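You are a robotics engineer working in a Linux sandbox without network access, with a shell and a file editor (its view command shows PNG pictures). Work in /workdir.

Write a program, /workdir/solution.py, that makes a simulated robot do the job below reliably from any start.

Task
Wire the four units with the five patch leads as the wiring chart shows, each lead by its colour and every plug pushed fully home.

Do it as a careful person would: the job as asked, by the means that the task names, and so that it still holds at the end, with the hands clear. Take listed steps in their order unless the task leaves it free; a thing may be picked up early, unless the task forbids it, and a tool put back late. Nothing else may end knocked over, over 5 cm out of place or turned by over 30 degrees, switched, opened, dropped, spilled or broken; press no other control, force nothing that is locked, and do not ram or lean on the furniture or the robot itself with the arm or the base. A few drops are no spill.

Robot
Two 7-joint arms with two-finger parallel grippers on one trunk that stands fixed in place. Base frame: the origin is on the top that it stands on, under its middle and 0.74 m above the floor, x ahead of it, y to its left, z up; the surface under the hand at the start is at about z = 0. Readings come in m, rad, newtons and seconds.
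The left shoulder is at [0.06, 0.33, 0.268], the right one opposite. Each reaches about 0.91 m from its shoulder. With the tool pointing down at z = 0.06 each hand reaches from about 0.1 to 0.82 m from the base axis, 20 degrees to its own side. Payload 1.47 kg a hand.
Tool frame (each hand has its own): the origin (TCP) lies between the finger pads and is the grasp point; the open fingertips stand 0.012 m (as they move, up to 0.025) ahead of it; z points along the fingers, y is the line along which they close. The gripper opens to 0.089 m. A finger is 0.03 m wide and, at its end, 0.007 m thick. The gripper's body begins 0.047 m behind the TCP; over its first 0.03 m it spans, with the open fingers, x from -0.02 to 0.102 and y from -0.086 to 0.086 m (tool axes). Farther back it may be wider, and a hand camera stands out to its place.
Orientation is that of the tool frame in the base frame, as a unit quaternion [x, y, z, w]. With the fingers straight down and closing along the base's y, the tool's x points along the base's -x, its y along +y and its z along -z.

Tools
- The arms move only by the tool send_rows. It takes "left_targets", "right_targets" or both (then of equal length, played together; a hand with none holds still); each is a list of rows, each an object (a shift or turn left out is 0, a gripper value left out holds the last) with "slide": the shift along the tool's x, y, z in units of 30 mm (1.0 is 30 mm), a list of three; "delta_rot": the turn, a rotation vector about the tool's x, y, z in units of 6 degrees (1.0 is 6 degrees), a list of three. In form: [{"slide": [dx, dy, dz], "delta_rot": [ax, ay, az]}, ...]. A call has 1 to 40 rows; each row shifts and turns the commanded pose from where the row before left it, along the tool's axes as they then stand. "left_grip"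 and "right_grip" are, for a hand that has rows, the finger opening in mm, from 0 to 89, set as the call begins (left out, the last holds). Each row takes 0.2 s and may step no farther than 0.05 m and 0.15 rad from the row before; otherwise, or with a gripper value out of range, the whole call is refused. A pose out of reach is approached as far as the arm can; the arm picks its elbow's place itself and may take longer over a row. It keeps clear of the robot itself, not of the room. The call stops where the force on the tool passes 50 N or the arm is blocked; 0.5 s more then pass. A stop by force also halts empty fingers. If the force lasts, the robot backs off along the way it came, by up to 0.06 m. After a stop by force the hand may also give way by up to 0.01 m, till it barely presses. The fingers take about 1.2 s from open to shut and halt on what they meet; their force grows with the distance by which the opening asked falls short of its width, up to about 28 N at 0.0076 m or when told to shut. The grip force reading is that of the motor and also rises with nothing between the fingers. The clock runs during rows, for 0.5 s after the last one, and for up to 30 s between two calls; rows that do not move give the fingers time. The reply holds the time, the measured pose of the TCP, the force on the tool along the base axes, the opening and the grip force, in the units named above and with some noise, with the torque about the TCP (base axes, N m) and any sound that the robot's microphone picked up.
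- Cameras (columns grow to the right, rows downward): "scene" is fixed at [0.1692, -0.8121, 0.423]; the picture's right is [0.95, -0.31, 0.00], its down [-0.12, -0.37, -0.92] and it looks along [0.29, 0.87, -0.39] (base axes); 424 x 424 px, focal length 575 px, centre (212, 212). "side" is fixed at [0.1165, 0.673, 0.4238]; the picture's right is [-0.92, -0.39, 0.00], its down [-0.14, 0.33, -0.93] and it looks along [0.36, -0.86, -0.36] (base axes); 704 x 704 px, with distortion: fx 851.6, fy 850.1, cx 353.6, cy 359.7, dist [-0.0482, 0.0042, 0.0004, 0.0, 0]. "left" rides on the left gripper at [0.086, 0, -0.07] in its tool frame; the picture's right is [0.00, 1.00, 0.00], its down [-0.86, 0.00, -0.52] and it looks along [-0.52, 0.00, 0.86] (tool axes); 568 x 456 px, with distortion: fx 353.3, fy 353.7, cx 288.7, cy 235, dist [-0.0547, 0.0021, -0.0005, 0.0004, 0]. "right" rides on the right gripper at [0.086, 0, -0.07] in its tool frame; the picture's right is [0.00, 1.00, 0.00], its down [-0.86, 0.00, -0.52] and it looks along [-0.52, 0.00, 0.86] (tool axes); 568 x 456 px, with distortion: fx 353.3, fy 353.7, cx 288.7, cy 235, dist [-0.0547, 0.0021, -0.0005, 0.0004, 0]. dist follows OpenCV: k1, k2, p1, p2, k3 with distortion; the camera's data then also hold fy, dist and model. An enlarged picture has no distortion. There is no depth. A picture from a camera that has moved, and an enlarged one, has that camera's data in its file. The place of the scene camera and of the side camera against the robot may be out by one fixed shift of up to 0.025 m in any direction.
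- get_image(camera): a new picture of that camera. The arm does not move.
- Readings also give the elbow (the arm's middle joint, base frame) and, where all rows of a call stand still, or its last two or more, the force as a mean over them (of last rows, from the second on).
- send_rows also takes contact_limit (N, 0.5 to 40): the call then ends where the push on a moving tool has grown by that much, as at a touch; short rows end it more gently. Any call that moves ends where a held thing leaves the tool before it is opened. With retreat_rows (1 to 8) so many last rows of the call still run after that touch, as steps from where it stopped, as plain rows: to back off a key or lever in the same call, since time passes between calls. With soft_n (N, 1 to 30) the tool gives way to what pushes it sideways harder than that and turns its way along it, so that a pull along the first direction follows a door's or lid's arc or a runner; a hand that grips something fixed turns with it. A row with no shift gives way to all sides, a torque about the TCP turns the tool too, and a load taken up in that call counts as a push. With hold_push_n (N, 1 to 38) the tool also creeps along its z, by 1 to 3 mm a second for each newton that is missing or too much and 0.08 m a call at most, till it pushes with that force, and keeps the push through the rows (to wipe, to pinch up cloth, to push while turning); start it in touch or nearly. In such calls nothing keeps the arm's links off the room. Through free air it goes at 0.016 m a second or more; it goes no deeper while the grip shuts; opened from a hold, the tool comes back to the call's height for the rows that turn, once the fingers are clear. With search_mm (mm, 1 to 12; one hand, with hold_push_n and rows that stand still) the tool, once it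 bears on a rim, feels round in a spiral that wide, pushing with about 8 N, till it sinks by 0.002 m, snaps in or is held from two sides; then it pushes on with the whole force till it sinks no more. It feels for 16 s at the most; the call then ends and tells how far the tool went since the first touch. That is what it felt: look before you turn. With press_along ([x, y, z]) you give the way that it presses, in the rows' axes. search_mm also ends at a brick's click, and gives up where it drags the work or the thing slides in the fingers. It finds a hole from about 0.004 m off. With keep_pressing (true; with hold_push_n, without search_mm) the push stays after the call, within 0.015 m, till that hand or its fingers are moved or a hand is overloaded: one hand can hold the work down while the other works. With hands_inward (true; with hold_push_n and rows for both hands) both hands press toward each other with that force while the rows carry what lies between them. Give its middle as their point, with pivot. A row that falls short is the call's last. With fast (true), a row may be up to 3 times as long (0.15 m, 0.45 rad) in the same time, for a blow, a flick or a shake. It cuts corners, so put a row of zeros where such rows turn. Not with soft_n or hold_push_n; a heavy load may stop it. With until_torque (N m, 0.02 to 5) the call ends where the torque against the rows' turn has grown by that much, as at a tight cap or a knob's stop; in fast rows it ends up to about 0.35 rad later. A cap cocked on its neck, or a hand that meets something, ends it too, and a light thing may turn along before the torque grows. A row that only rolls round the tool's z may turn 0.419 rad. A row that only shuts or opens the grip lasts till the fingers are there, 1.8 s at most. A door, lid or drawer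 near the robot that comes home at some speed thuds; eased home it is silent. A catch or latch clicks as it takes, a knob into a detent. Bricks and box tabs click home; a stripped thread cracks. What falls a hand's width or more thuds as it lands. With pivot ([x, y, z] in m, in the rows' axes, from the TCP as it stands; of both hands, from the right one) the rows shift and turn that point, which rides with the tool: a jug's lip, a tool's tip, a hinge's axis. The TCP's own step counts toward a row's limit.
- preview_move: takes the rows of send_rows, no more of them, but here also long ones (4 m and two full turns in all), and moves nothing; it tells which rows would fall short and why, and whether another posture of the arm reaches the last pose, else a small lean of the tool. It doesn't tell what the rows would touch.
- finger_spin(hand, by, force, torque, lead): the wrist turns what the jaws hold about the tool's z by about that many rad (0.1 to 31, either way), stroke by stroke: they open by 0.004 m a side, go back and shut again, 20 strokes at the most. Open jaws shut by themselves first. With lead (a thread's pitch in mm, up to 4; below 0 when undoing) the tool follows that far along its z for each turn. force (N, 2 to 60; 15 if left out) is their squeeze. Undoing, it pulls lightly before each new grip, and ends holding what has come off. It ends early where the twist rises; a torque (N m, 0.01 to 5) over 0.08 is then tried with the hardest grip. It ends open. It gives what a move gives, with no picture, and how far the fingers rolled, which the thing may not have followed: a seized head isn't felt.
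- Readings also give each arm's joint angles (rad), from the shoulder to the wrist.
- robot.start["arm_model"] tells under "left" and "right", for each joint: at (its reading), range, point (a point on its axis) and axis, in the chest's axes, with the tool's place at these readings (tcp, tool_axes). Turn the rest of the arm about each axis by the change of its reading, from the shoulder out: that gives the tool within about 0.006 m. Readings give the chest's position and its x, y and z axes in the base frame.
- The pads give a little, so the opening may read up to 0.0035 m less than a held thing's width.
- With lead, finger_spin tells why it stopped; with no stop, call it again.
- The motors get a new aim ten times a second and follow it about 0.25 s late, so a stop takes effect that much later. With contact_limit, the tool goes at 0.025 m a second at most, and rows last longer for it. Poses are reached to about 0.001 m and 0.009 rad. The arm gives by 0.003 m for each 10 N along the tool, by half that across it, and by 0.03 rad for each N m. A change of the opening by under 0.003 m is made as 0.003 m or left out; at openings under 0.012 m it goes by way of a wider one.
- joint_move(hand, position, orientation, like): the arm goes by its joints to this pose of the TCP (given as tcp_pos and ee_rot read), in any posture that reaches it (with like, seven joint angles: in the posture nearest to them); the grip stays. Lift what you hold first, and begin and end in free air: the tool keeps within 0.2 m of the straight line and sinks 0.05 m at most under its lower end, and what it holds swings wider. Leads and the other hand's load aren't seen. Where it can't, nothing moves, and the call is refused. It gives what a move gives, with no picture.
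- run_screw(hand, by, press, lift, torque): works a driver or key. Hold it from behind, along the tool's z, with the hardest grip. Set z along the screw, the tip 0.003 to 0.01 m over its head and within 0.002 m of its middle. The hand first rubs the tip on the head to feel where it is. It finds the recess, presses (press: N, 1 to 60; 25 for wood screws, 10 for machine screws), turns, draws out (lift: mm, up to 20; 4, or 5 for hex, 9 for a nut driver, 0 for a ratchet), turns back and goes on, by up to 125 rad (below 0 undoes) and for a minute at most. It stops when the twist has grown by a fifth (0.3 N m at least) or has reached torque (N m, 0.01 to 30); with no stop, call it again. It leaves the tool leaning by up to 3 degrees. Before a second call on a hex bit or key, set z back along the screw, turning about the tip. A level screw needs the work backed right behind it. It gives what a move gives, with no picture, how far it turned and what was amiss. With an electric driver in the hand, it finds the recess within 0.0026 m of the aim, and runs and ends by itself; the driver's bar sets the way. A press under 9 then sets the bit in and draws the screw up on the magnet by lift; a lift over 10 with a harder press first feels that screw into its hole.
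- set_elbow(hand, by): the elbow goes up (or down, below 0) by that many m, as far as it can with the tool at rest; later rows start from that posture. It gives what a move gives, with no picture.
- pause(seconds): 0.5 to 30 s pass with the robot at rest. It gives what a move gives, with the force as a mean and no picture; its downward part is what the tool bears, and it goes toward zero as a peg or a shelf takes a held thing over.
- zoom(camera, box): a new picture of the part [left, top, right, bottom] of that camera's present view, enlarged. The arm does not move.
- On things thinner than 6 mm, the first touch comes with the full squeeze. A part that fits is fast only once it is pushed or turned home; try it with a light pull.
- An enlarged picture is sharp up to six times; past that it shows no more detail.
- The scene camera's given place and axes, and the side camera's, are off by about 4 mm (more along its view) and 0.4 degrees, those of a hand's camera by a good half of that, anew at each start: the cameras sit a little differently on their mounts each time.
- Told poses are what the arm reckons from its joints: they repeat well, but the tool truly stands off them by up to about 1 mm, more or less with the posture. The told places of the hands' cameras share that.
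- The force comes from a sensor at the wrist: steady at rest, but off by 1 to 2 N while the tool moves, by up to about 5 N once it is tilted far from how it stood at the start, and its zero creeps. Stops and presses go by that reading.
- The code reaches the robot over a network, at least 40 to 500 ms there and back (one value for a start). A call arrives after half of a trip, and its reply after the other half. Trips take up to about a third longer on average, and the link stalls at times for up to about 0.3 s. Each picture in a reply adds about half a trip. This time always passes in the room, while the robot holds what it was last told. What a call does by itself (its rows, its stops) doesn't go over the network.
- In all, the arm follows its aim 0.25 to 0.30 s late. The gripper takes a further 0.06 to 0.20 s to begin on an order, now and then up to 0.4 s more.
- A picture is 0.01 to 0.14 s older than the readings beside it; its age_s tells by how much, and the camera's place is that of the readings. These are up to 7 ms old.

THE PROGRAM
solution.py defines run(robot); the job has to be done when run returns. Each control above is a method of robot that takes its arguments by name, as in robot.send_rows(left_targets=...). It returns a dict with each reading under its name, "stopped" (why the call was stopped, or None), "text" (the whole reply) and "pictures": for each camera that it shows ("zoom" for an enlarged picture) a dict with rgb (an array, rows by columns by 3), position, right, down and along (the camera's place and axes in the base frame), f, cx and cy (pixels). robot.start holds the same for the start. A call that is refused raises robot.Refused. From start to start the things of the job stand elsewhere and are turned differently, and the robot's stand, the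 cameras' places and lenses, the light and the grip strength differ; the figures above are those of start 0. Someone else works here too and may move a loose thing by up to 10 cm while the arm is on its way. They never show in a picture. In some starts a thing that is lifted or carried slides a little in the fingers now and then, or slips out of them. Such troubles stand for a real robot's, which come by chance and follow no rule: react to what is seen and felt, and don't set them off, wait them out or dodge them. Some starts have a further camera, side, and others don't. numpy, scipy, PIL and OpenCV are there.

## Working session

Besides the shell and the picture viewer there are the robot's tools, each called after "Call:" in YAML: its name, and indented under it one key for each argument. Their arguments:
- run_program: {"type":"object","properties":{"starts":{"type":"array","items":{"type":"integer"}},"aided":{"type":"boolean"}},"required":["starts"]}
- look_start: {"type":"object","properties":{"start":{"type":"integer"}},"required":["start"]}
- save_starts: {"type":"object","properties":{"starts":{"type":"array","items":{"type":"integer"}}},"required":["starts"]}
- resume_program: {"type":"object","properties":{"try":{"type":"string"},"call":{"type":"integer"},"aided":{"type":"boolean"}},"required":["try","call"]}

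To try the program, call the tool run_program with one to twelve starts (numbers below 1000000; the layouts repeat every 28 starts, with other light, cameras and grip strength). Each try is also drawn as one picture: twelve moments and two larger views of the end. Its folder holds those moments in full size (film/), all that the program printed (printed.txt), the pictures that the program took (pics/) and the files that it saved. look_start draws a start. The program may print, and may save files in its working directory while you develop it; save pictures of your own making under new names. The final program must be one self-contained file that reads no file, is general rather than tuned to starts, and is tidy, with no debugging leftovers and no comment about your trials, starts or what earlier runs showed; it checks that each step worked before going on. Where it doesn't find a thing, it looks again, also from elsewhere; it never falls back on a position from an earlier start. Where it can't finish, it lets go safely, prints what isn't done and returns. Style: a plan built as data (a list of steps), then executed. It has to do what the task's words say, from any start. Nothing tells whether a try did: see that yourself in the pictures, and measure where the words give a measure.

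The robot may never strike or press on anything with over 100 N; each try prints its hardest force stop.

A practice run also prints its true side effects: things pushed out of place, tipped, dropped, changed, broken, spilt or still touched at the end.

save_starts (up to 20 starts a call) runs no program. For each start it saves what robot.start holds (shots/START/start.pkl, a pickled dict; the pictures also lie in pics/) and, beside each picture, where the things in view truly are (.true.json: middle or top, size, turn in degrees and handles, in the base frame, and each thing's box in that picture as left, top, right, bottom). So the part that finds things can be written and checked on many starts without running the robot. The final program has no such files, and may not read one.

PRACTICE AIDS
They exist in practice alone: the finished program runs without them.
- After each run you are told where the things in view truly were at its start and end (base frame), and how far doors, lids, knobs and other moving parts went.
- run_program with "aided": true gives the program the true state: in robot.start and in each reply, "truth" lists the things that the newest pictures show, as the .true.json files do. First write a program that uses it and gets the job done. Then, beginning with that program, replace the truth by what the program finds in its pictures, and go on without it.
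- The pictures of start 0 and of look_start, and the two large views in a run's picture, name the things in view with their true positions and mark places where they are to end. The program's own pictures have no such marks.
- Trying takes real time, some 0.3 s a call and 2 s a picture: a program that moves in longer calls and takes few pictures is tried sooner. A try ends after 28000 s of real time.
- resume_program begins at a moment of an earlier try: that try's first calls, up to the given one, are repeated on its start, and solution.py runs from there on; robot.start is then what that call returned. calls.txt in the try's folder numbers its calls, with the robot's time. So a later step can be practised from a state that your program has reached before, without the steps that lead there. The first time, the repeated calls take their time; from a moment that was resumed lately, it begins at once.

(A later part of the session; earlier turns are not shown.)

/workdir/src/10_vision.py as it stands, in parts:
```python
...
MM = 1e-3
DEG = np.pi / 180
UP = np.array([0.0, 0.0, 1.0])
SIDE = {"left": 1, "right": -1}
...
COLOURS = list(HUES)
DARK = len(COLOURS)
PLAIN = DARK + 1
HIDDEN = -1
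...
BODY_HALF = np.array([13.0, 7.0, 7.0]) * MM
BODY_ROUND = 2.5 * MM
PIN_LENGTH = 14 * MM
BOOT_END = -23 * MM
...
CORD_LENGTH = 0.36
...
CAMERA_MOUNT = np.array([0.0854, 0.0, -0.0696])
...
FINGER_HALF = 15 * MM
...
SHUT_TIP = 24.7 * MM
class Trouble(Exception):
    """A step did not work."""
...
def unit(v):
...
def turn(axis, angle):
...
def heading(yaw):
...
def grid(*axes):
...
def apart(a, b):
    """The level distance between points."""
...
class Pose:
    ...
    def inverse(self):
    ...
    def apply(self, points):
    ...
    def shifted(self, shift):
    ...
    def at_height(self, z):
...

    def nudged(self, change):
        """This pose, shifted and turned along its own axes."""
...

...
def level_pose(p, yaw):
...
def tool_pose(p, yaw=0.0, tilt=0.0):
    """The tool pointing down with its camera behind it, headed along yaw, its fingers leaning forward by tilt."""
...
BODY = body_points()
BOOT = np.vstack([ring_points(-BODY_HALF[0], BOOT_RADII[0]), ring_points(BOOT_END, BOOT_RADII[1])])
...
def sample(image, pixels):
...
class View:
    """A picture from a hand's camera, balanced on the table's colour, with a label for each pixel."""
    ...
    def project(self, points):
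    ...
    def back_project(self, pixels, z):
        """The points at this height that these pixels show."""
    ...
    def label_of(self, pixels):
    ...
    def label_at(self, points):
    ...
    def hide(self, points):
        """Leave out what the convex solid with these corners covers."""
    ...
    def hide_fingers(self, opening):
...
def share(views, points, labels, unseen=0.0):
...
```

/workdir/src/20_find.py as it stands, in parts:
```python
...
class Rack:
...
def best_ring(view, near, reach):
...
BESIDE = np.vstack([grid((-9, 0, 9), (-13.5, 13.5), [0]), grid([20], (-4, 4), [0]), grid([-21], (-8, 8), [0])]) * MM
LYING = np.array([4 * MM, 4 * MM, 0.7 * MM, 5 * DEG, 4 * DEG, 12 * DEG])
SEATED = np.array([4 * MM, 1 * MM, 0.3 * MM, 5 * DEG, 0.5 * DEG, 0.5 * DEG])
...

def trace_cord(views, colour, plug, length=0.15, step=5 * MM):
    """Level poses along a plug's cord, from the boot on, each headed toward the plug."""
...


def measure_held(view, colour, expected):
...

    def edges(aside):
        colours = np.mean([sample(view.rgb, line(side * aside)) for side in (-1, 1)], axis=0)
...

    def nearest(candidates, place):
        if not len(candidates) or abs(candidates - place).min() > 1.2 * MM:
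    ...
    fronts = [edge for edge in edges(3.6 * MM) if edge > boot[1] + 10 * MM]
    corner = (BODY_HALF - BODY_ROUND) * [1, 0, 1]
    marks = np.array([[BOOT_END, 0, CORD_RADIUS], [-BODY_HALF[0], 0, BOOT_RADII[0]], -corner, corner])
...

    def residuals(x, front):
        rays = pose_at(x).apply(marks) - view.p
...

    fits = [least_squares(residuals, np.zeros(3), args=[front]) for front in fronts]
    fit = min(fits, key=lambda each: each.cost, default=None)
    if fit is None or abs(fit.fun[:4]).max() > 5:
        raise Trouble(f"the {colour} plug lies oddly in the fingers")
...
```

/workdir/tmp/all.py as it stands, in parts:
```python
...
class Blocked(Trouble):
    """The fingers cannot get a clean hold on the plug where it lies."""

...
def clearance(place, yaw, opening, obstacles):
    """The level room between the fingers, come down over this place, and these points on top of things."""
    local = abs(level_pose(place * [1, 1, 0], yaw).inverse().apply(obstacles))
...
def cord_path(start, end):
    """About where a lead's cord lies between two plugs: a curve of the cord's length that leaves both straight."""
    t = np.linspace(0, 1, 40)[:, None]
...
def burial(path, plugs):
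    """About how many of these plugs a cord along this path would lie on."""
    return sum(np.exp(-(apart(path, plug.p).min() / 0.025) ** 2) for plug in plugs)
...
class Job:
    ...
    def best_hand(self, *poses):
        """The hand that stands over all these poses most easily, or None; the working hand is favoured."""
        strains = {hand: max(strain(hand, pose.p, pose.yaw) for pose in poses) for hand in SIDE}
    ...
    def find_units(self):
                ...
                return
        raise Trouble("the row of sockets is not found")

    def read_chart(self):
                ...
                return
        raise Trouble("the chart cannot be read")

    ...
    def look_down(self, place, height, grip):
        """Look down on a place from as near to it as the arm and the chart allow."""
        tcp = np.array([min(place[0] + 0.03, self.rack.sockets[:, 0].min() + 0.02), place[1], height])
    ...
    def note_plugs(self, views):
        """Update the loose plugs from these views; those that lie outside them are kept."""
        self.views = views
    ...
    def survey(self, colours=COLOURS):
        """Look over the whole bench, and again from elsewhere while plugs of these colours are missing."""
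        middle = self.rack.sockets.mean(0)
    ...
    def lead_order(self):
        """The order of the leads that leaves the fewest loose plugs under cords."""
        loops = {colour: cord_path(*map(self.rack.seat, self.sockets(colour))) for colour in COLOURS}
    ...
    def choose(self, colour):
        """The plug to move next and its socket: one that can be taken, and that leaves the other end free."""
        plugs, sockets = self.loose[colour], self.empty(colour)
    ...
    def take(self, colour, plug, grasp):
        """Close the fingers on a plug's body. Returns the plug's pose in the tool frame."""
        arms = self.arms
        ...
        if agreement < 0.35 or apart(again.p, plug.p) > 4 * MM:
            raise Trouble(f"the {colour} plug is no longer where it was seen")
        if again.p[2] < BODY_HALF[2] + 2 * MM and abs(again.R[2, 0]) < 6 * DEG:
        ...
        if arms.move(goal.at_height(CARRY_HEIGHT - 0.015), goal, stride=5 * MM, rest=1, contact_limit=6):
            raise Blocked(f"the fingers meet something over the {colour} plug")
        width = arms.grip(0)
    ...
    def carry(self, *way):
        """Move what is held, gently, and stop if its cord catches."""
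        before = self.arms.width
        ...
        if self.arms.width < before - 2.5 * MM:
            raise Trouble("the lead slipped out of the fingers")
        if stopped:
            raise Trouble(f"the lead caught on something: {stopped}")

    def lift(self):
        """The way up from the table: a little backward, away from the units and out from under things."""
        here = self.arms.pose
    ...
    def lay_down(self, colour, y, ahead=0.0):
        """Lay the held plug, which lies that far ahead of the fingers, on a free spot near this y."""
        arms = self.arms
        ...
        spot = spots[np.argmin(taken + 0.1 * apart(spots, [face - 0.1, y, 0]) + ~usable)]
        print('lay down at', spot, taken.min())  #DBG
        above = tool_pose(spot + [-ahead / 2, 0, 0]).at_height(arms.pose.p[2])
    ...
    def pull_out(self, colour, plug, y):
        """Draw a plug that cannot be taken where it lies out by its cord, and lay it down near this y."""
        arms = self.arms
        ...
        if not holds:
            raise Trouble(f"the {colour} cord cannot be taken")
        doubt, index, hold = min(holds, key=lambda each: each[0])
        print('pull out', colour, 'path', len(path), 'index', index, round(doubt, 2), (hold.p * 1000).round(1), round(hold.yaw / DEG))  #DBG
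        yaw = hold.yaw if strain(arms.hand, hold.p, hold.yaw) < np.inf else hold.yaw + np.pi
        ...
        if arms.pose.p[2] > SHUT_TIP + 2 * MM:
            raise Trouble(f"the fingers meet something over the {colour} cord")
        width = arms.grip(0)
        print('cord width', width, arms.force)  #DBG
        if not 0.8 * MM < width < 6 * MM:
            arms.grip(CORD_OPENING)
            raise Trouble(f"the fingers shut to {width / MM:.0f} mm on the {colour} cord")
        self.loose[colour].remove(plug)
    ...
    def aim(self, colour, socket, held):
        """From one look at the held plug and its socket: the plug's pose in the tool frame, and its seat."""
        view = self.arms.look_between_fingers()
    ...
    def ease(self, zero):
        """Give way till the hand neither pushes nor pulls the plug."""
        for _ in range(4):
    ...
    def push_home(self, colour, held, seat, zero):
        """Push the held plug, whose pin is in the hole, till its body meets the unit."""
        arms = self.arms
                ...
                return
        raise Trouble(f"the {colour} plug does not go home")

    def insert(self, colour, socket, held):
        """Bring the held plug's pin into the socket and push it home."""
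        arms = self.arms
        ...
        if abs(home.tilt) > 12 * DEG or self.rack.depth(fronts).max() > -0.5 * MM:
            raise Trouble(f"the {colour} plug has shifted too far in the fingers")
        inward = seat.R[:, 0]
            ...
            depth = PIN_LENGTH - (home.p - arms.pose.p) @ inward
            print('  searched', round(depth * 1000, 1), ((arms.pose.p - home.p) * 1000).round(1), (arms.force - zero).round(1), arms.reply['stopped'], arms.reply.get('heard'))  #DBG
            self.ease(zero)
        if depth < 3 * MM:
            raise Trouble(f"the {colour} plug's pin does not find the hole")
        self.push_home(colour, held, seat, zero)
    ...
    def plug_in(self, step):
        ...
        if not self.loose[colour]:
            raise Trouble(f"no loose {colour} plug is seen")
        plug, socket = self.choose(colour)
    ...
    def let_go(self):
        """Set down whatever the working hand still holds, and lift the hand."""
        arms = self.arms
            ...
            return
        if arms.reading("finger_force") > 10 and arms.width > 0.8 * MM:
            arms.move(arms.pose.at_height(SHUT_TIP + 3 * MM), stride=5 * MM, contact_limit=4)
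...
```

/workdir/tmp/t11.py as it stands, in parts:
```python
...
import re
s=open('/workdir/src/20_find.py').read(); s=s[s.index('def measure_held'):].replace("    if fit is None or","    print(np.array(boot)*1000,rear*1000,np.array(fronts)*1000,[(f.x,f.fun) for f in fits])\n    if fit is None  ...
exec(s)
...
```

View /workdir/tmp/a.png

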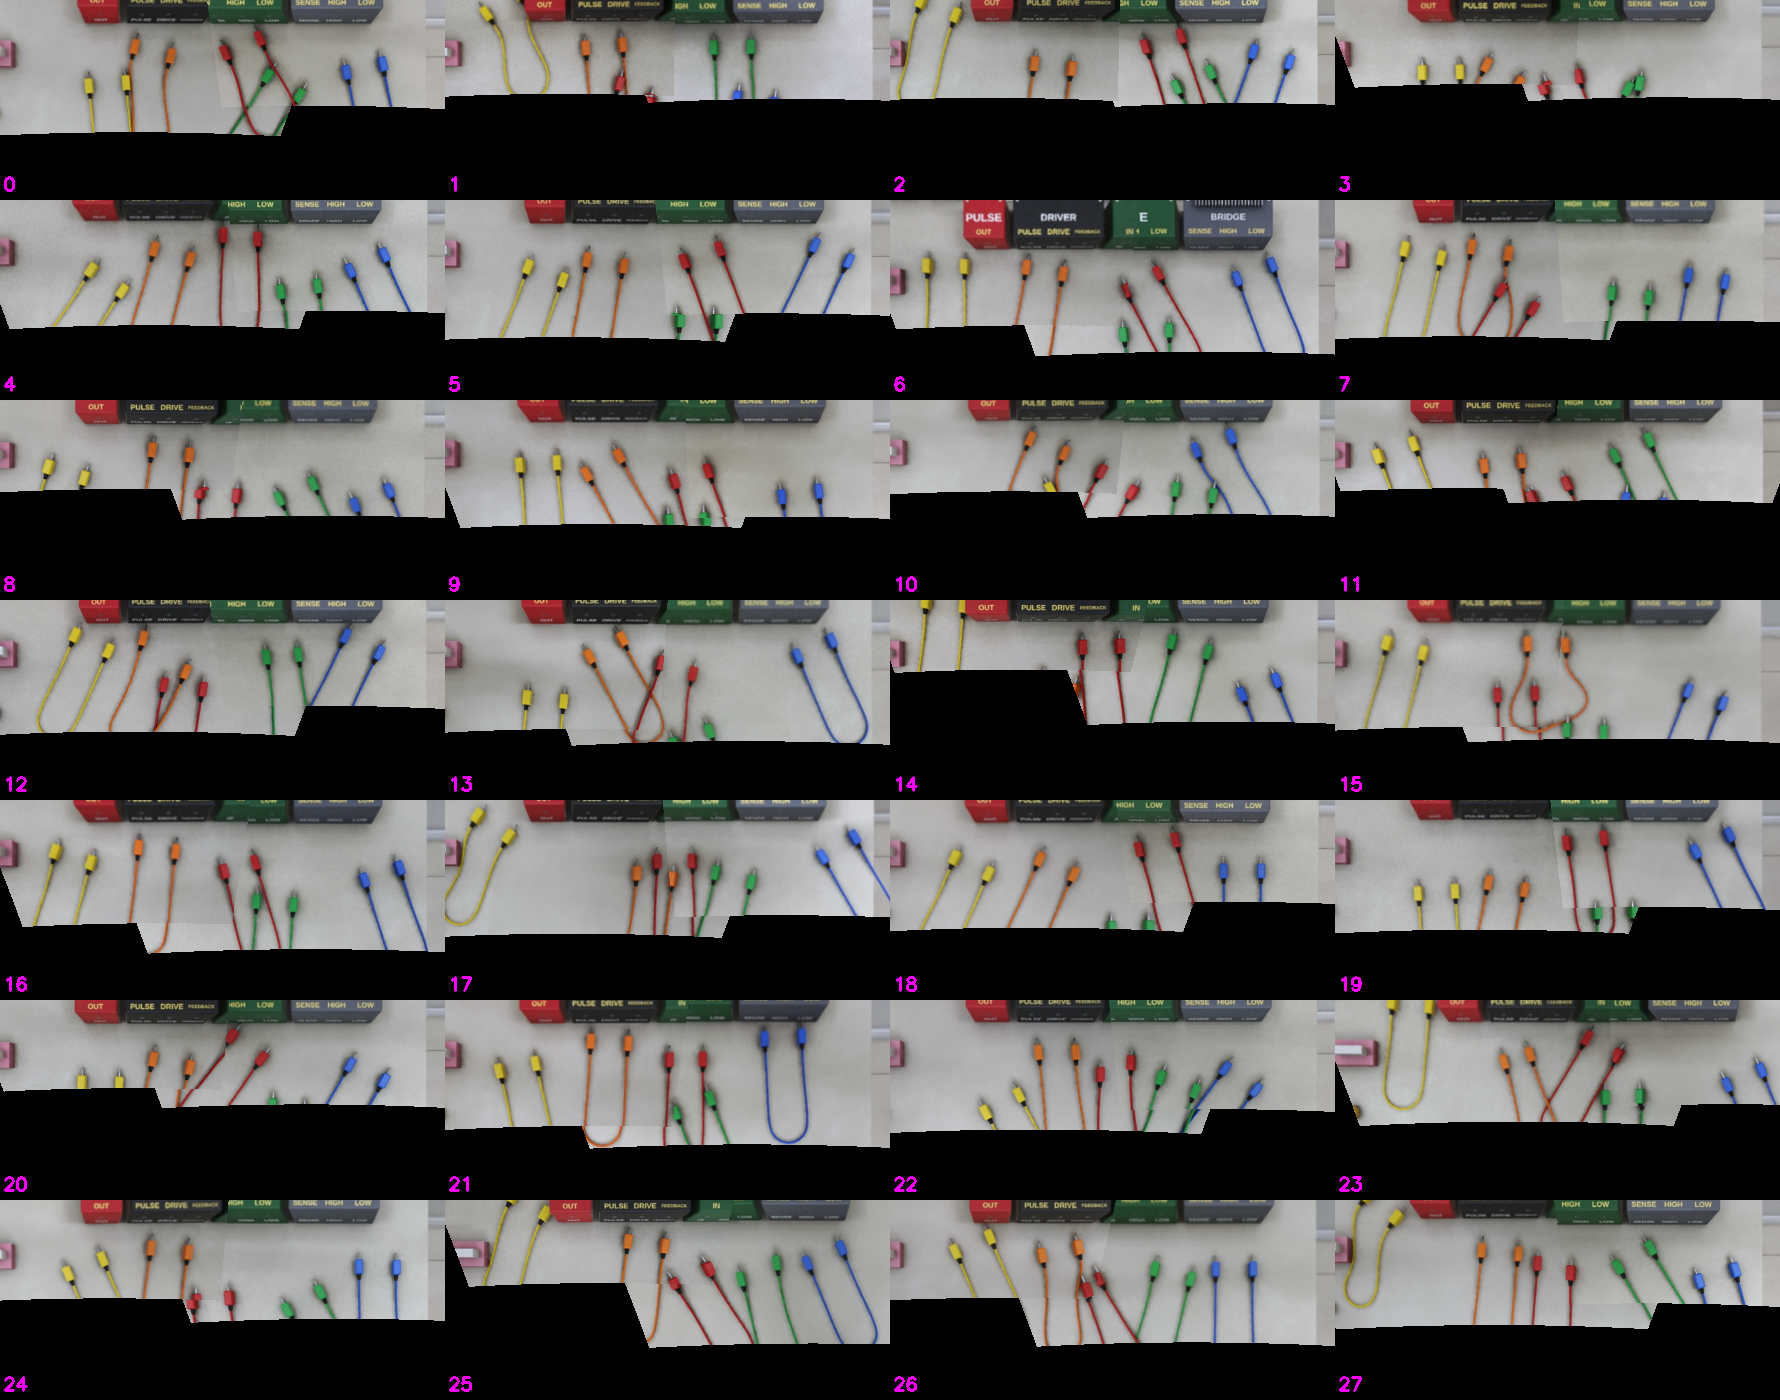

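```bash
cd /workdir && python3 - <<'EOF'
import re
p='src/20_find.py'; s=open(p).read()
a=s.index("    def edges(aside):"); b=s.index("    def nearest(candidates, place):")
s=s[:a]+'''    def edges(*asides):
        colours = np.mean([sample(view.rgb, line(aside)) for aside in asides], axis=0)
        slope = np.linalg.norm(gaussian_filter1d(colours, 4, axis=0, order=1), axis=1) * MM / step
        return steps[find_peaks(slope, height=0.25, prominence=0.2)[0]]

'''+s[b:]
a=s.index("    def nearest(candidates, place):"); b=s.index("    corner = (BODY_HALF - BODY_ROUND) * [1, 0, 1]")
s=s[:a]+'''    def ends(aside, label, near, candidates):
        """Those of the edges that bound the stretch with this label; NaN where there is none."""
        inside = view.label_of(line(aside)) == label
        bounds = steps[np.flatnonzero(np.diff(np.r_[False, inside[:-1], False]))].reshape(-1, 2)
        bounds = bounds[np.diff(bounds)[:, 0] > 3 * MM]
        if not len(bounds) or not len(candidates):
            return np.full(2, np.nan)
        misses = abs(candidates - bounds[abs(bounds.mean(1) - near).argmin()][:, None])
        return np.where(misses.min(1) < 1.2 * MM, candidates[misses.argmin(1)], np.nan)

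    boot = ends(0, DARK, -10 * MM, edges(-0.6 * MM, 0.6 * MM))
    rears = [ends(aside, COLOURS.index(colour), boot[1] + 5 * MM, edges(aside))[0] for aside in (-5.2 * MM, 5.2 * MM)]
    rears = [rear for rear in (*rears, np.mean(rears)) if np.isfinite(rear + boot.sum())]
    fronts = [edge for edge in edges(-3.6 * MM, 3.6 * MM) if edge > boot[1] + 10 * MM]
    if not rears or not fronts:
        raise Trouble(f"the {colour} plug is not seen in the fingers")
    if np.ptp(rears) < 0.6 * MM:
        rears = rears[-1:]
'''+s[b:]
s=s.replace("    def residuals(x, front):","    def residuals(x, rear, front):")
s=s.replace('''    fits = [least_squares(residuals, np.zeros(3), args=[front]) for front in fronts]
    fit = min(fits, key=lambda each: each.cost, default=None)
    if fit is None or abs(fit.fun[:4]).max() > 5:''','''    fits = [least_squares(residuals, np.zeros(3), args=pair) for pair in itertools.product(rears, fronts)]
    fit = min(fits, key=lambda each: each.cost)
    if abs(fit.fun[:4]).max() > 5:''')
s=s.replace('''def trace_cord(views, colour, plug, length=0.15, step=5 * MM):''','''def cords_near(views, place, colour, core):
    """Points over and round a level place where the two nearest views agree on a cord, in the place's frame,
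    and their labels. What has this colour and lies within core of the place's axis is left out."""
    views = sorted(views, key=lambda view: apart(view.p, place.p))[:2]
    found = np.array([view.label_at(place.at_height(0).apply(AIR)) for view in views])
    unknown = (found == HIDDEN) | ((found != PLAIN) & (AIR[:, 2] < 10 * MM))
    labels = np.full(len(AIR), PLAIN)
    for label, name in enumerate(COLOURS):
        shown = found == label
        if name == colour:
            labels[(shown.sum(0) == 2) & (abs(AIR[:, 1]) > core)] = label
        else:
            labels[shown.any(0) & (shown | unknown).all(0)] = label
    return AIR[labels != PLAIN], labels[labels != PLAIN]


def trace_cord(views, colour, plug, length=0.16, step=5 * MM):''')
s=s.replace('''LYING = np.array''','''AIR = grid(np.arange(-32, 19, 2), np.arange(-19.5, 19.6, 1.5), np.arange(2, 39, 3)) * MM
LYING = np.array''')
open(p,'w').write(s)
EOF
cat > src/40_job.py <<'EOF'


# ---------------------------------------------------------------- grasps

OPENING = 22 * MM
CORD_OPENING = 16 * MM
CARRY_HEIGHT = 0.085
STAND_OFF = 9 * MM
TOOL_ON_PLUG = turn("y", np.pi)

# The fingers from above: half their length, how far they reach beyond the opening, and from what height up.
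FOOTPRINT = np.array([[15.5, 7.5, 0], [10, 14.5, 10], [14, 27, 46]]) * MM
PLUG_MARKS = np.vstack([grid(np.linspace(-13, 13, 7), (-7, 0, 7), [7]), grid((-16, -20, -23), (-3.5, 3.5), [4]),
                        grid((17, 22, 27), (-1.7, 1.7), [2])]) * MM


class Blocked(Trouble):
    """The fingers cannot get a clean hold on the plug where it lies."""


@dataclass
class Grasp:
    setback: float = 6 * MM
    opening: float = OPENING
    height: float = SHUT_TIP - 5.2 * MM

    def tool(self, plug):
        return tool_pose(plug.p - self.setback * heading(plug.yaw) + self.height * UP, plug.yaw)


def clearance(place, yaw, opening, obstacles):
    """The level room between the fingers, come down over this place, and these points on top of things."""
    local = abs(level_pose(place * [1, 1, 0], yaw).inverse().apply(obstacles))
    gaps = [np.maximum(local[:, 0] - length, local[:, 1] - opening / 2 - reach)[local[:, 2] > height + 2 * MM]
            for length, reach, height in FOOTPRINT]
    return np.concatenate(gaps).min(initial=np.inf)


def in_way(points, setback, opening):
    """Which points of cords the fingers would catch, and which would only lie low under their tips."""
    aside = abs(points[:, 1]) - opening / 2
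    under = (abs(points[:, 0] + setback) < FINGER_HALF + 1.5 * MM) & (aside < 8 * MM)
    caught = under & ((aside < 1.5 * MM) | (points[:, 2] > 12 * MM))
    return caught, under & ~caught


def cord_path(start, end):
    """About where a lead's cord lies between two plugs: a curve of the cord's length that leaves both straight."""
    t = np.linspace(0, 1, 40)[:, None]
    a, b = (plug.apply([BOOT_END, 0, 0]) for plug in (start, end))
    for pull in np.arange(0.02, 0.26, 0.01):
        path = ((1 - t) ** 3 * a + 3 * t * (1 - t) ** 2 * (a - pull * start.R[:, 0])
                + 3 * t ** 2 * (1 - t) * (b - pull * end.R[:, 0]) + t ** 3 * b)
        if np.linalg.norm(np.diff(path, axis=0), axis=1).sum() > CORD_LENGTH:
            break
    return np.vstack([start.p, path, end.p])


def burial(path, plugs):
    """About how many of these plugs a cord along this path would lie on."""
    return sum(np.exp(-(apart(path, plug.p).min() / 0.025) ** 2) for plug in plugs)


# ---------------------------------------------------------------- the job

@dataclass
class Step:
    """The name of one of Job's steps, and the hand, colour or socket that it is for."""
    action: str
    subject: object = None
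    vital: bool = False
    tries: int = 0
    blocked: bool = False


class Job:
    """What is known of the bench, and the steps that work on it. A step returns the steps that it needs next."""

    def __init__(self, robot):
        self.arms = Arms(robot)
        self.rack = None
        self.wiring = ()
        self.seated = set()
        self.loose = {colour: [] for colour in COLOURS}
        self.waited = set()
        self.views = []

    def sockets(self, colour):
        return [socket for socket, wanted in enumerate(self.wiring) if wanted == colour]

    def empty(self, colour):
        return [socket for socket in self.sockets(colour) if socket not in self.seated]

    def obstacles(self, but=None):
        plugs = [plug for plugs in self.loose.values() for plug in plugs if plug is not but]
        plugs += [self.rack.seat(socket) for socket in self.seated]
        solid = self.rack.solid(160)
        return np.vstack([solid[solid[:, 2] > 0]] + [plug.apply(PLUG_MARKS) for plug in plugs])

    def best_hand(self, *poses):
        """The hand that stands over all these poses most easily, or None; the working hand is favoured."""
        strains = {hand: max(strain(hand, pose.p, pose.yaw) for pose in poses) for hand in SIDE}
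        able = [hand for hand in SIDE if strains[hand] <= 1]
        return min(able, key=lambda hand: strains[hand] - 0.12 * (hand == self.arms.hand), default=None)

    def nearest_hand(self, place):
        return self.best_hand(level_pose(place, 0)) or ("left" if place[1] > 0 else "right")

    # ------------------------------------------------------------ looking

    def look(self, with_seated=False):
        """A view without the units and, unless asked for, without the seated plugs."""
        view = self.arms.look()
        view.hide(self.rack.solid())
        for socket in () if with_seated else self.seated:
            for shape in (BODY, BOOT):
                view.hide(self.rack.seat(socket).apply(shape * 1.2))
        return view

    def look_down(self, place, height=0.125, grip=OPENING, with_seated=False):
        """Look down on a place from as near to it as the arm and the chart allow."""
        tcp = np.array([min(place[0] + 0.03, self.rack.sockets[:, 0].min() + 0.02), place[1], height])
        way = (tcp - SHOULDER[self.arms.hand]) * [1, 1, 0]
        tcp -= unit(way) * max(0, np.linalg.norm(way) - 0.62)
        self.arms.fly(tool_pose(tcp, tilt=-15 * DEG), grip=grip)
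        return self.look(with_seated)

    def look_closely(self, place):
        """Two views of a place, from its left and from its right."""
        asides = (0.06, -0.06) if self.arms.pose.p[1] > place[1] else (-0.06, 0.06)
        return [self.look_down(place + [0, aside, 0]) for aside in asides]

    def note_plugs(self, views):
        """Update the loose plugs from these views; those that lie outside them are kept."""
        self.views = views
        for colour, known in self.loose.items():
            if not self.empty(colour):
                known.clear()
                continue
            found = find_plugs(views, colour, self.rack)
            unseen = [plug for plug in known if share(views, plug.apply(ON_BODY), COLOURS.index(colour), 1) > 0.6
                      and all(apart(plug.p, other.p) > 0.02 for other in found)]
            self.loose[colour] = (found + unseen)[:len(self.empty(colour))]
        print('loose', ' '.join(c + ':' + ','.join(f'({p.p[0] * 1000:.0f} {p.p[1] * 1000:.0f} {p.p[2] * 1000:.1f} {p.yaw / DEG:.0f})' for p in ps) for c, ps in self.loose.items() if ps))  #DBG

    def survey(self, colours):
        """Look over the whole bench, and again from elsewhere while plugs of these colours are missing."""
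        middle = self.rack.sockets.mean(0)
        for back, height, asides in ((0.10, 0.22, (-0.22, 0.02, 0.26)), (0.22, 0.22, (0.26, 0.02, -0.22)),
                                     (0.05, 0.14, (-0.32, -0.16, 0, 0.16, 0.32))):
            views = []
            for aside in asides:
                place = middle + [-back, aside, 0]
                self.arms.use(self.nearest_hand(place))
                views.append(self.look_down(place, height, 0.089))
            self.note_plugs(views)
            if all(len(self.loose[colour]) == len(self.empty(colour)) for colour in colours):
                return

    def scout(self, colour):
        """Look closely at the plug to move next, and at the other one if that then seems the better.
        Returns the plug and its socket."""
        if not self.loose[colour]:
            self.survey([colour])
        places, views = [], []
        while self.loose[colour]:
            plug, socket = self.choose(colour)
            if len(places) == 3 or any(apart(plug.p, place) < 0.045 for place in places):
                return plug, socket
            self.arms.use(self.best_hand(plug, self.rack.seat(socket)) or self.nearest_hand(plug.p))
            places.append(plug.p)
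            views += self.look_closely(plug.p)
            self.note_plugs(views)
        raise Trouble(f"no loose {colour} plug is seen")

    # ------------------------------------------------------------ choosing

    def cords_at(self, colour, plug):
        return cords_near(self.views, plug.level(), colour, BODY_HALF[1] + 3 * MM)

    def hindering(self, colour, plug):
        """The colours of the cords that the fingers would catch along with this plug."""
        points, labels = self.cords_at(colour, plug)
        return {COLOURS[label] for label in labels[in_way(points, Grasp.setback, Grasp.opening)[0]]}

    def lead_order(self):
        """The order of the leads that leaves the fewest loose plugs under cords."""
        loops = {colour: cord_path(*map(self.rack.seat, self.sockets(colour))) for colour in COLOURS}
        under = {colour: [self.hindering(colour, plug) for plug in self.loose[colour]] for colour in COLOURS}
        cost = {(first, later): burial(loops[first], self.loose[later]) + sum(later in each for each in under[first])
                for first, later in itertools.permutations(COLOURS, 2)}
        order = min(itertools.permutations(COLOURS),
                    key=lambda order: sum(cost[pair] for pair in itertools.combinations(order, 2)))
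        print('order', order, round(sum(cost[pair] for pair in itertools.combinations(order, 2)), 2), under)  #DBG
        return order

    def grasp_for(self, colour, plug):
        """A grasp with room for the fingers and no cord between them, or None."""
        obstacles = self.obstacles(but=plug)
        cords, _ = self.cords_at(colour, plug)
        for setback, opening in itertools.product(np.array([6, 10, 4, 14]) * MM, (OPENING, 18 * MM)):
            caught, beneath = in_way(cords, setback, opening)
            room = clearance(plug.p - setback * heading(plug.yaw), plug.yaw, opening, obstacles)
            if room > 1.5 * MM and not caught.any():
                return Grasp(setback, opening, Grasp.height + 3 * MM * beneath.any())
        return None

    def choose(self, colour):
        """The plug to move next and its socket: one that can be taken, and that leaves the other end free."""
        plugs, sockets = self.loose[colour], self.empty(colour)

        def cost(pair):
            plug, socket = pair
            seat = self.rack.seat(socket)
            total = 5 * (self.grasp_for(colour, plug) is None or self.best_hand(plug) is None)
            total += 1 * (self.best_hand(plug, seat) is None)
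            for other in (each for each in plugs if each is not plug):
                total += 2 * ((plug.p[1] > other.p[1]) != (socket == min(sockets)))
                total += 8 * max(0, apart(seat.p, other.p) - 0.2)
                total += 1.5 * burial(cord_path(seat, other)[:20], [other])
            return total

        return min(itertools.product(plugs, sockets), key=cost)

    def cord_hold(self, colour, plug):
        """A clear stretch of this plug's cord: its level pose, and how far behind the plug it lies."""
        obstacles = self.obstacles()
        path = trace_cord(self.views, colour, plug)
        holds = []
        for index in range(2, len(path) - 2):
            chord = path[index - 2].p - path[index + 2].p
            hold = level_pose(path[index].p, np.arctan2(chord[1], chord[0]))
            if clearance(hold.p, hold.yaw, CORD_OPENING, obstacles) > 1.5 * MM:
                caught, beneath = in_way(cords_near(self.views, hold, colour, 7 * MM)[0], 0, CORD_OPENING)
                seen = share(self.views, hold.apply(grid(np.linspace(-14, 14, 8), [0], [0]) * MM), COLOURS.index(colour))
                doubt = min(caught.sum(), 60) / 15 + min(beneath.sum(), 30) / 30 + 1 - seen + 0.012 * index
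                holds.append((doubt, hold, (index + 1) * 5 * MM - BOOT_END))
        print('cord holds', len(path), [(round(h[2] * 1000), round(h[0], 2)) for h in holds])  #DBG
        if not holds:
            raise Trouble(f"the {colour} cord cannot be taken")
        return min(holds, key=lambda each: each[0])[1:]

    # ------------------------------------------------------------ handling

    def take(self, colour, plug, grasp, freedom=LYING):
        """Close the fingers on a plug's body. Returns the plug's pose in the tool frame."""
        arms = self.arms
        arms.fly(grasp.tool(plug).at_height(CARRY_HEIGHT), grip=grasp.opening)
        view = self.look()
        again, agreement = fit_plug([view], colour, plug, freedom * [1, 1, 0.1, 0.1, 0.1, 0.5])
        print('take', colour, (plug.p * 1000).round(1), round(plug.yaw / DEG, 1), 'pitch', round(plug.R[2, 0] / DEG, 1), 'again', ((plug.inverse() @ again).p * 1000).round(1), round((again.yaw - plug.yaw) / DEG, 1), round(agreement, 2), [round(x * 1000, 1) for x in vars(grasp).values()])  #DBG
        if agreement < 0.35 or apart(again.p, plug.p) > 4 * MM:
            raise Trouble(f"the {colour} plug is no longer where it was seen")
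        if again.p[2] < BODY_HALF[2] + 2 * MM and abs(again.R[2, 0]) < 6 * DEG:
            again = level_pose(view.back_project(view.project(again.p), BODY_HALF[2])[0], again.yaw)
        goal = grasp.tool(again)
        if arms.move(goal.at_height(CARRY_HEIGHT - 0.01), goal, stride=5 * MM, rest=1, contact_limit=6):
            raise Blocked(f"the fingers meet something over the {colour} plug")
        before = arms.force
        excess = arms.grip(0) - 2 * BODY_HALF[1]
        print('  shut', round(arms.width * 1000, 1), (arms.force - before).round(1))  #DBG
        if excess < -1.5 * MM:
            arms.grip(grasp.opening)
            raise Trouble(f"the fingers missed the {colour} plug")
        if excess > 0.35 * MM or (freedom is LYING and np.linalg.norm(arms.force - before) > 6):
            arms.grip(grasp.opening)
            raise Blocked(f"the fingers caught something along with the {colour} plug")
        held = arms.pose.inverse() @ again
        return Pose(held.p * [1, 0, 1], TOOL_ON_PLUG @ turn("y", -np.arcsin(again.R[2, 0])))

    def carry(self, *way):
        """Move what is held, gently, and stop if its cord catches."""
        before = self.arms.width
        stopped = self.arms.move(*way, stride=0.02, rest=2, contact_limit=5)
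        if self.arms.width < 0.7 * before:
            raise Trouble("the lead slipped out of the fingers")
        if stopped:
            raise Trouble(f"the lead caught on something: {stopped}")

    def lift(self):
        """The way up from the table: a little backward, away from the units and out from under things."""
        here = self.arms.pose
        back = here.shifted(-15 * MM * heading(here.yaw))
        return here.shifted(12 * MM * UP), back.at_height(here.p[2] + 0.025), back.at_height(CARRY_HEIGHT)

    def lay_down(self, colour, y, ahead=0.0):
        """Lay the held plug, which lies that far ahead of the fingers, on a free spot near this y."""
        arms = self.arms
        face = self.rack.sockets[:, 0].mean()
        self.carry(arms.pose.at_height(CARRY_HEIGHT), tool_pose([face - 0.07 - ahead, y, CARRY_HEIGHT]))
        view = self.look()
        spots = grid(face - np.arange(0.08, 0.19, 0.01), y + np.arange(-0.08, 0.081, 0.01), [BODY_HALF[2]])
        around = grid(np.linspace(-0.035, 0.03, 27), np.linspace(-0.027, 0.027, 23), [0])
        cost = share([view], spots[:, None] + around, [*range(PLAIN), ], unseen=1)
        cost += 0.1 * apart(spots, [face - 0.1, y, 0])
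        cost += [strain(arms.hand, spot) > 1 for spot in spots]
        for socket in self.seated.intersection(self.sockets(colour)):
            cost += 10 * np.maximum(0, apart(spots - [ahead, 0, 0], self.rack.seat(socket).p) + ahead - 0.85 * CORD_LENGTH)
        spot = spots[cost.argmin()]
        print('lay down at', spot, round(cost.min(), 3))  #DBG
        self.carry(tool_pose([spot[0] - ahead, spot[1], CARRY_HEIGHT]))
        arms.move(arms.pose.at_height(SHUT_TIP + 4 * MM), stride=5 * MM, contact_limit=4)
        arms.grip(OPENING)
        self.loose[colour].append(level_pose(spot, 0))

    def pull_out(self, colour, plug, y):
        """Draw a plug that cannot be taken where it lies out by its cord, and lay it down near this y."""
        arms = self.arms
        behind = plug.apply([-0.07, 0, 0])
        arms.use(self.nearest_hand(behind))
        self.note_plugs(self.look_closely(behind))
        plug = min(self.loose[colour], key=lambda each: apart(each.p, plug.p), default=None)
        if plug is None:
            raise Trouble(f"the {colour} plug is no longer where it was seen")
        hold, ahead = self.cord_hold(colour, plug)
        print('pull out', colour, round(ahead * 1000), (hold.p * 1000).round(1), round(hold.yaw / DEG))  #DBG
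        yaw = hold.yaw if strain(arms.hand, hold.p, hold.yaw) < np.inf else hold.yaw + np.pi
        goal = tool_pose([*hold.p[:2], SHUT_TIP - 4 * MM], yaw)
        arms.fly(goal.at_height(CARRY_HEIGHT), grip=CORD_OPENING)
        arms.move(goal.at_height(SHUT_TIP + 6 * MM), stride=5 * MM, contact_limit=5)
        arms.move(goal, stride=1.5 * MM, contact_limit=3)
        print('touch', arms.pose.p * 1000, arms.force)  #DBG
        if arms.pose.p[2] > SHUT_TIP + 2 * MM:
            raise Trouble(f"the fingers meet something over the {colour} cord")
        width = arms.grip(0)
        print('cord width', width * 1000, arms.force)  #DBG
        if not 0.8 * MM < width < 6 * MM:
            arms.grip(CORD_OPENING)
            raise Trouble(f"the fingers shut to {width / MM:.0f} mm on the {colour} cord")
        self.loose[colour].remove(plug)
        here = arms.pose
        back = here.shifted(-0.05 * heading(hold.yaw))
        self.carry(here.shifted(16 * MM * UP), back.at_height(here.p[2] + 0.03))
        self.lay_down(colour, y, ahead)

    # ------------------------------------------------------------ plugging in

    def aim(self, colour, socket, held):
        """From one look at the held plug and its socket: the plug's pose in the tool frame, and its seat."""
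        view = self.arms.look_between_fingers()
        held = view.tool.inverse() @ measure_held(view, colour, view.tool @ held)
        ring, score = best_ring(view, self.rack.sockets[socket], 5 * MM)
        seat = self.rack.seat(socket)
        print('aim', (held.p * 1000).round(1), 'pitch', round(held.R[2, 0] / DEG, 1), 'ring', ((ring - self.rack.sockets[socket]) * 1000).round(1), round(score, 2))  #DBG
        if score > 0.08:
            seat = seat.shifted(ring - self.rack.sockets[socket])
        return held, seat

    def ease(self, zero):
        """Give way till the hand neither pushes nor pulls the plug."""
        for _ in range(4):
            load = self.arms.force - zero
            if np.linalg.norm(load) < 3:
                return
            self.arms.slide(load * 0.3 * MM, rest=1)

    def push_home(self, colour, held, seat, zero):
        """Push the held plug, whose pin is in the hole, till its body meets the unit."""
        arms = self.arms
        inward = seat.R[:, 0]
        for push in (19, 25, 31):
            left = (seat.p - (arms.pose @ held).p) @ inward
            arms.slide((max(left, 0) + push * 0.6 * MM) * inward, stride=1.5 * MM,
                       contact_limit=max(2.0, push + (arms.force - zero) @ inward))
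            print('  pushed', push, 'left', round(left * 1000, 1), '->', round((seat.p - (arms.pose @ held).p) @ inward * 1000, 1), (arms.force - zero).round(1), arms.reply.get('heard'), (arms.reply['stopped'] or '')[:18])  #DBG
            self.ease(zero)
            view = arms.look_between_fingers()
            plug = measure_held(view, colour, view.tool @ held)
            held = view.tool.inverse() @ plug
            print('  gap', round((seat.p - plug.p) @ inward * 1000, 1), (held.p * 1000).round(1), 'pitch', round(held.R[2, 0] / DEG, 1), (arms.force - zero).round(1))  #DBG
            if (seat.p - plug.p) @ inward < 1.4 * MM:
                return
        raise Trouble(f"the {colour} plug does not go home")

    def insert(self, colour, socket, held):
        """Bring the held plug's pin into the socket and push it home."""
        arms = self.arms
        held, seat = self.aim(colour, socket, held)
        home = seat @ held.inverse()
        fronts = home.apply(grid([-FINGER_HALF], [0], (SHUT_TIP, -5 * MM)))
        if abs(home.tilt) > 12 * DEG or self.rack.depth(fronts).max() > -0.5 * MM:
            raise Trouble(f"the {colour} plug has shifted too far in the fingers")
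        inward = seat.R[:, 0]
        self.carry(home.shifted(-(PIN_LENGTH + 4 * MM) * inward))
        zero = arms.force
        arms.move(home.shifted(-(PIN_LENGTH - 5.5 * MM) * inward), stride=1.5 * MM, contact_limit=7)
        depth = PIN_LENGTH - (home.p - arms.pose.p) @ inward
        print('  entered', round(depth * 1000, 1), ((arms.pose.p - home.p) * 1000).round(1), (arms.force - zero).round(1), (arms.reply['stopped'] or '')[:18])  #DBG
        if depth < 2.5 * MM:
            arms.follow([], rest=3, hold_push_n=12, search_mm=5, press_along=(arms.pose.R.T @ inward).tolist())
            depth = PIN_LENGTH - (home.p - arms.pose.p) @ inward
            print('  searched', round(depth * 1000, 1), ((arms.pose.p - home.p) * 1000).round(1), (arms.force - zero).round(1), arms.reply['stopped'], arms.reply.get('heard'))  #DBG
            self.ease(zero)
        if depth < 3 * MM:
            raise Trouble(f"the {colour} plug's pin does not find the hole")
        self.push_home(colour, held, seat, zero)

    def let_go(self):
        """Set down whatever the working hand still holds, and lift the hand."""
        arms = self.arms
        if arms.hand is None:
            return
        if arms.reading("finger_force") > 10 and arms.width > 0.8 * MM:
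            arms.move(arms.pose.at_height(SHUT_TIP + 4 * MM), stride=5 * MM, contact_limit=4)
        if arms.width < CORD_OPENING - MM:
            arms.grip(OPENING)
        arms.move(arms.pose.at_height(max(arms.pose.p[2], SAFE_HEIGHT)))

    # ------------------------------------------------------------ the steps

    def calibrate(self, step):
        self.arms.calibrate(step.subject)

    def find_units(self, step):
        views = []
        for x, shift in ((0.35, 0.0), (0.30, 0.05), (0.38, -0.05)):
            for hand, ys in (("left", (0.19, 0.07)), ("right", (-0.30, -0.19, -0.07))):
                self.arms.use(hand)
                for y in ys:
                    self.arms.fly(tool_pose([x, y + shift, 0.13], tilt=22 * DEG), grip=0.089)
                    views.append(self.arms.look())
            self.rack = find_rack(views, 2 * len(COLOURS)) or find_rack(views[-5:], 2 * len(COLOURS))
            if self.rack:
                print('mounts', {h: ((m - CAMERA_MOUNT) * 1000).round(1) for h, m in self.arms.mounts.items()})  #DBG
                print('rack', (self.rack.sockets[[0, -1], 0] * 1000).round(1), (self.rack.sockets[:, 1] * 1000).round(1))  #DBG
                return
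        raise Trouble("the row of sockets is not found")

    def read_chart(self, step):
        middle = self.rack.sockets.mean(0)
        for hand, back, aside, tilt in (("right", 0.08, 0, 50), ("right", 0.13, -0.03, 55), ("left", 0.11, 0.05, 55)):
            self.arms.use(hand)
            self.arms.fly(tool_pose([middle[0] - back, middle[1] + aside, 0.25], tilt=tilt * DEG), grip=0.089)
            self.wiring = chart_colours(self.arms.look())
            if self.wiring:
                return
        raise Trouble("the chart cannot be read")

    def find_leads(self, step):
        """Find the loose plugs, and plan a step for each."""
        self.survey(COLOURS)
        return [Step("plug_in", colour) for colour in self.lead_order() for _ in self.sockets(colour)]

    def plug_in(self, step):
        """Get one more plug of this colour home, or at least to a better place."""
        colour, arms = step.subject, self.arms
        if not self.empty(colour):
            return []
        plug, socket = self.scout(colour)
        seat = self.rack.seat(socket)
        grasp = self.grasp_for(colour, plug)
        hand = self.best_hand(plug, seat) or self.best_hand(plug)
        midway = np.clip((plug.p[1] + seat.p[1]) / 2, -0.2, 0.1)
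        if step.blocked or grasp is None or hand is None:
            step.blocked = False
            self.waited.add(colour)
            print('hindered', plug.p, self.hindering(colour, plug), grasp, hand)  #DBG
            first = [Step("plug_in", other) for other in sorted(self.hindering(colour, plug) - self.waited)
                     for _ in self.empty(other)]
            if not first:
                self.pull_out(colour, plug, midway)
            return first + [step]
        arms.use(hand)
        held = self.take(colour, plug, grasp)
        self.loose[colour].remove(plug)
        way = self.lift()
        if strain(hand, seat.p, seat.yaw) > 1:
            self.carry(*way)
            self.lay_down(colour, midway)
            return [step]
        inward = seat.R[:, 0]
        ready = tool_pose(seat.p, seat.yaw)
        ready = ready.shifted(-ready.R @ held.p - (PIN_LENGTH + STAND_OFF) * inward)
        clear = way[-1].shifted(-max(0, self.rack.depth(way[-1].p) + 0.04) * inward)
        self.carry(*way, clear, ready.at_height(CARRY_HEIGHT), ready)
        try:
            self.insert(colour, socket, held)
        except Trouble:
            arms.slide(-max(0, (arms.pose.p - ready.p) @ inward + 5 * MM) * inward)
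            if arms.width > 2 * MM:
                self.lay_down(colour, seat.p[1])
            raise
        arms.grip(OPENING)
        self.seated.add(socket)
        return []

    def find_seated(self, views, socket):
        """The plug that sits in this socket, home or not; or None."""
        seat = self.rack.seat(socket)
        views = sorted(views, key=lambda view: apart(view.p, seat.p))[:2]
        fits = [fit_plug(views, self.wiring[socket], seat.nudged([-out, 0, 0, 0, 0, 0]), SEATED)
                for out in (0, 5 * MM, 10 * MM)]
        plug, agreement = max(fits, key=lambda fit: fit[1])
        print('  socket', socket, ((seat.inverse() @ plug).p * 1000).round(1), [round(f[1], 2) for f in fits])  #DBG
        return plug if agreement > 0.45 else None

    def press_home(self, step):
        """Push a plug that has crept out of its socket home again."""
        socket, plug = step.subject
        seat = self.rack.seat(socket)
        self.arms.use(self.nearest_hand(seat.p))
        zero = self.arms.force
        held = self.take(self.wiring[socket], plug, Grasp(), SEATED)
        try:
            self.ease(zero)
            self.push_home(self.wiring[socket], held, seat, zero)
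        finally:
            self.arms.grip(OPENING)
        self.seated.add(socket)

    def check(self, step):
        """Look along the row; plan the steps for what is not home, and then another look."""
        places = np.linspace(self.rack.sockets[0] + [-0.02, 0.03, 0], self.rack.sockets[-1] + [-0.02, -0.03, 0], 6)
        views = []
        for place in places if self.arms.hand == "left" else places[::-1]:
            self.arms.use(self.nearest_hand(place))
            views.append(self.look_down(place, with_seated=True))
        plugs = {socket: plug for socket in range(len(self.wiring)) if (plug := self.find_seated(views, socket))}
        gaps = {socket: -BODY_HALF[0] - self.rack.depth(plug.p) for socket, plug in plugs.items()}
        self.seated = {socket for socket, gap in gaps.items() if gap < 2.5 * MM}
        steps = [Step("press_home", (socket, plug)) for socket, plug in plugs.items() if socket not in self.seated]
        steps += [Step("plug_in", colour) for socket, colour in enumerate(self.wiring) if socket not in plugs]
        return steps + [step] if steps and step.tries < TRIES else []
EOF
cat > src/90_main.py <<'EOF'


# ---------------------------------------------------------------- the plan

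TRIES = 6


def make_plan():
    return [Step("calibrate", "right", vital=True),
            Step("calibrate", "left", vital=True),
            Step("find_units", vital=True),
            Step("read_chart", vital=True),
            Step("find_leads"),
            Step("check")]


def execute(job, plan):
    """Work through the steps. One that fails is tried again; only a vital one that keeps failing ends the job."""
    steps = deque(plan)
    while steps:
        step = steps.popleft()
        if step.tries == TRIES:
            if step.vital:
                return
            continue
        step.tries += 1
        print('==', step.action, step.subject if isinstance(step.subject, str) else '', step.tries, job.arms.reply['time_s'])  #DBG
        try:
            steps.extendleft(reversed(getattr(job, step.action)(step) or []))
        except Trouble as trouble:
            print(f"{step.action}: {trouble}")
            step.blocked = isinstance(trouble, Blocked)
            job.let_go()
            steps.appendleft(step)


def run(robot):
    job = Job(robot)
    execute(job, make_plan())
    job.let_go()
    job.arms.park()
    if not job.wiring:
        print("Not done: no lead is plugged in.")
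    for socket, colour in enumerate(job.wiring):
        if socket not in job.seated:
            print(f"Not done: the {colour} plug in socket {socket + 1} from the left.")
EOF
python3 - <<'EOF'
p='/workdir/src/10_vision.py'; s=open(p).read()
s=s.replace('''    def nudged(self, change):''','''    def level(self):
        return level_pose(self.p, self.yaw)

    def nudged(self, change):''')
open(p,'w').write(s)
p='/workdir/src/40_job.py'; s=open(p).read()
s=s.replace("[*range(PLAIN), ]","range(PLAIN)")
open(p,'w').write(s)
EOF
cat >> tmp/dev.py <<'EOF'
def RV(L,i,white=None,mount=None):
    n,a,rep=L[i]; h=a['camera']; pic=list(rep['pictures'].values())[0]
    j=i
    while not (isinstance(L[j][2],dict) and h+'_tcp_pos' in L[j][2]): j-=1
    v=View(pic,L[j][2][h+'_tcp_pos'],CAMERA_MOUNT+OFF[h] if mount is None else mount,white)
    if n=='get_image': v.hide_fingers(L[j][2][h+'_width'])
    return v
EOF
cat > tmp/t13.py <<'EOF'
exec(open('/workdir/tmp/dev.py').read())
L=REC('010')
ys=np.array([178.522,108.404,64.367,20.284,-43.731,-87.597,-131.655,-195.584,-239.499,-283.461])*MM
rack=Rack(np.c_[np.linspace(.4601,.4589,10),ys,np.full(10,.036)],-0.15*DEG)
for i,(n,a,rep) in enumerate(L):
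    if n=='zoom':
        j=i
        while L[j][0]!='get_image': j-=1
        v=RV(L,i,RV(L,j).white); best=None
        for c in COLOURS:
            try:
                h=v.tool.inverse()@measure_held(v,c,v.tool@Pose(np.array([-0.006,0,0.0197 if i not in(76,) else 0.0227]),TOOL_ON_PLUG)); print(i,c,(h.p*1000).round(1),round(h.R[2,0]/DEG,1))
            except Trouble as t: pass
ims=[]
for pair in ((35,37),(52,54),(68,70),(86,88),(96,98),(114,116),(162,164),(177,179),(193,195),(211,213)):
    vs=[RV(L,i) for i in pair]
    for v in vs: v.hide(rack.solid())
    allp=[];pts=[]
    for c in COLOURS:
        for p in find_plugs(vs,c,rack):
            if p.p[2]>0.012 or apart(p.p,(vs[0].p+vs[1].p)/2)>0.09: continue
            t=time.time(); P,l=cords_near(vs,p.level(),c,0.010); ca,be=in_way(P,0.006,0.022); ca2,_=in_way(P,0.006,0.018)
            print(pair,c,(p.p*1000).round(),'caught',Counter(COLOURS[k] for k in l[ca]),ca2.sum(),'beneath',be.sum(),round(time.time()-t,3))
            allp.append(p); pts+=list(p.level().at_height(0).apply(P[ca]))
    ims.append(draw(vs[1],allp,1,pts=pts)[::-1,::-1])
sheet(ims,4)
EOF
python3 tmp/t13.py
```

```text
43 orange [-5.6  0.  19.9] -0.3
47 orange [-5.6  0.  19.9] -0.3
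49 orange [-5.4  0.  19.8] -2.0
60 orange [-6.7 -0.  19.8] -0.6
64 orange [-6.7  0.  19.8] -0.8
76 green [-6.9  0.  23.3] -1.4
104 green [-6.5  0.  19.6] 1.5
111 green [-6.4  0.  19.6] 1.6
122 green [-6.5  0.  19.8] -0.7
128 green [-6.7  0.  20. ] -0.8
140 blue [-5.9  0.  20.1] -0.1
144 blue [-5.8  0.  20. ] 0.1
155 blue [-6.7  0.  19.9] -0.4
159 blue [-6.7 -0.  20. ] -0.1
170 red [-3.2  0.  20. ] 1.2
174 red [-3.3  0.  20.1] 1.1
185 red [-13.3   0.   19.8] 0.0
189 red [-13.5   0.   19.9] -1.0
201 yellow [-6.3  0.  20. ] -0.4
207 yellow [-6.   0.  19.8] 0.0
219 yellow [-5.6 -0.  20. ] -2.5
225 yellow [-5.4  0.  19.9] -2.0
(35, 37) orange [399.  56.   7.] caught Counter() 0 beneath 0 0.002
(35, 37) orange [416. 119.   6.] caught Counter() 0 beneath 0 0.002
(35, 37) yellow [352. 135.   6.] caught Counter({'orange': 89}) 59 beneath 0 0.002
(35, 37) yellow [346. 201.   6.] caught Counter() 0 beneath 0 0.002
(52, 54) orange [402.  57.   7.] caught Counter() 0 beneath 0 0.002
(52, 54) yellow [352. 135.   7.] caught Counter() 0 beneath 0 0.002
(68, 70) green [ 364. -122.    6.] caught Counter({'red': 6, 'green': 4}) 7 beneath 3 0.002
(68, 70) green [ 329. -178.    6.] caught Counter({'red': 239, 'orange': 7, 'yellow': 3}) 242 beneath 3 0.002
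(86, 88) green [360. -22.   7.] caught Counter({'red': 135, 'orange': 16, 'yellow': 3}) 109 beneath 0 0.002
(96, 98) green [354. -76.   7.] caught Counter() 0 beneath 0 0.002
(114, 116) green [356. -69.   6.] caught Counter() 0 beneath 0 0.002
(162, 164) red [426.  12.   6.] caught Counter({'red': 68}) 64 beneath 0 0.002
(162, 164) red [450. -15.   7.] caught Counter({'red': 4}) 4 beneath 0 0.002
(177, 179) red [445.  -3.   7.] caught Counter() 0 beneath 0 0.002
(193, 195) yellow [346. 201.   5.] caught Counter() 0 beneath 0 0.002
(193, 195) yellow [352. 135.   6.] caught Counter({'orange': 57}) 25 beneath 11 0.002
(211, 213) yellow [371. 128.   5.] caught Counter({'orange': 8}) 3 beneath 0 0.002
```

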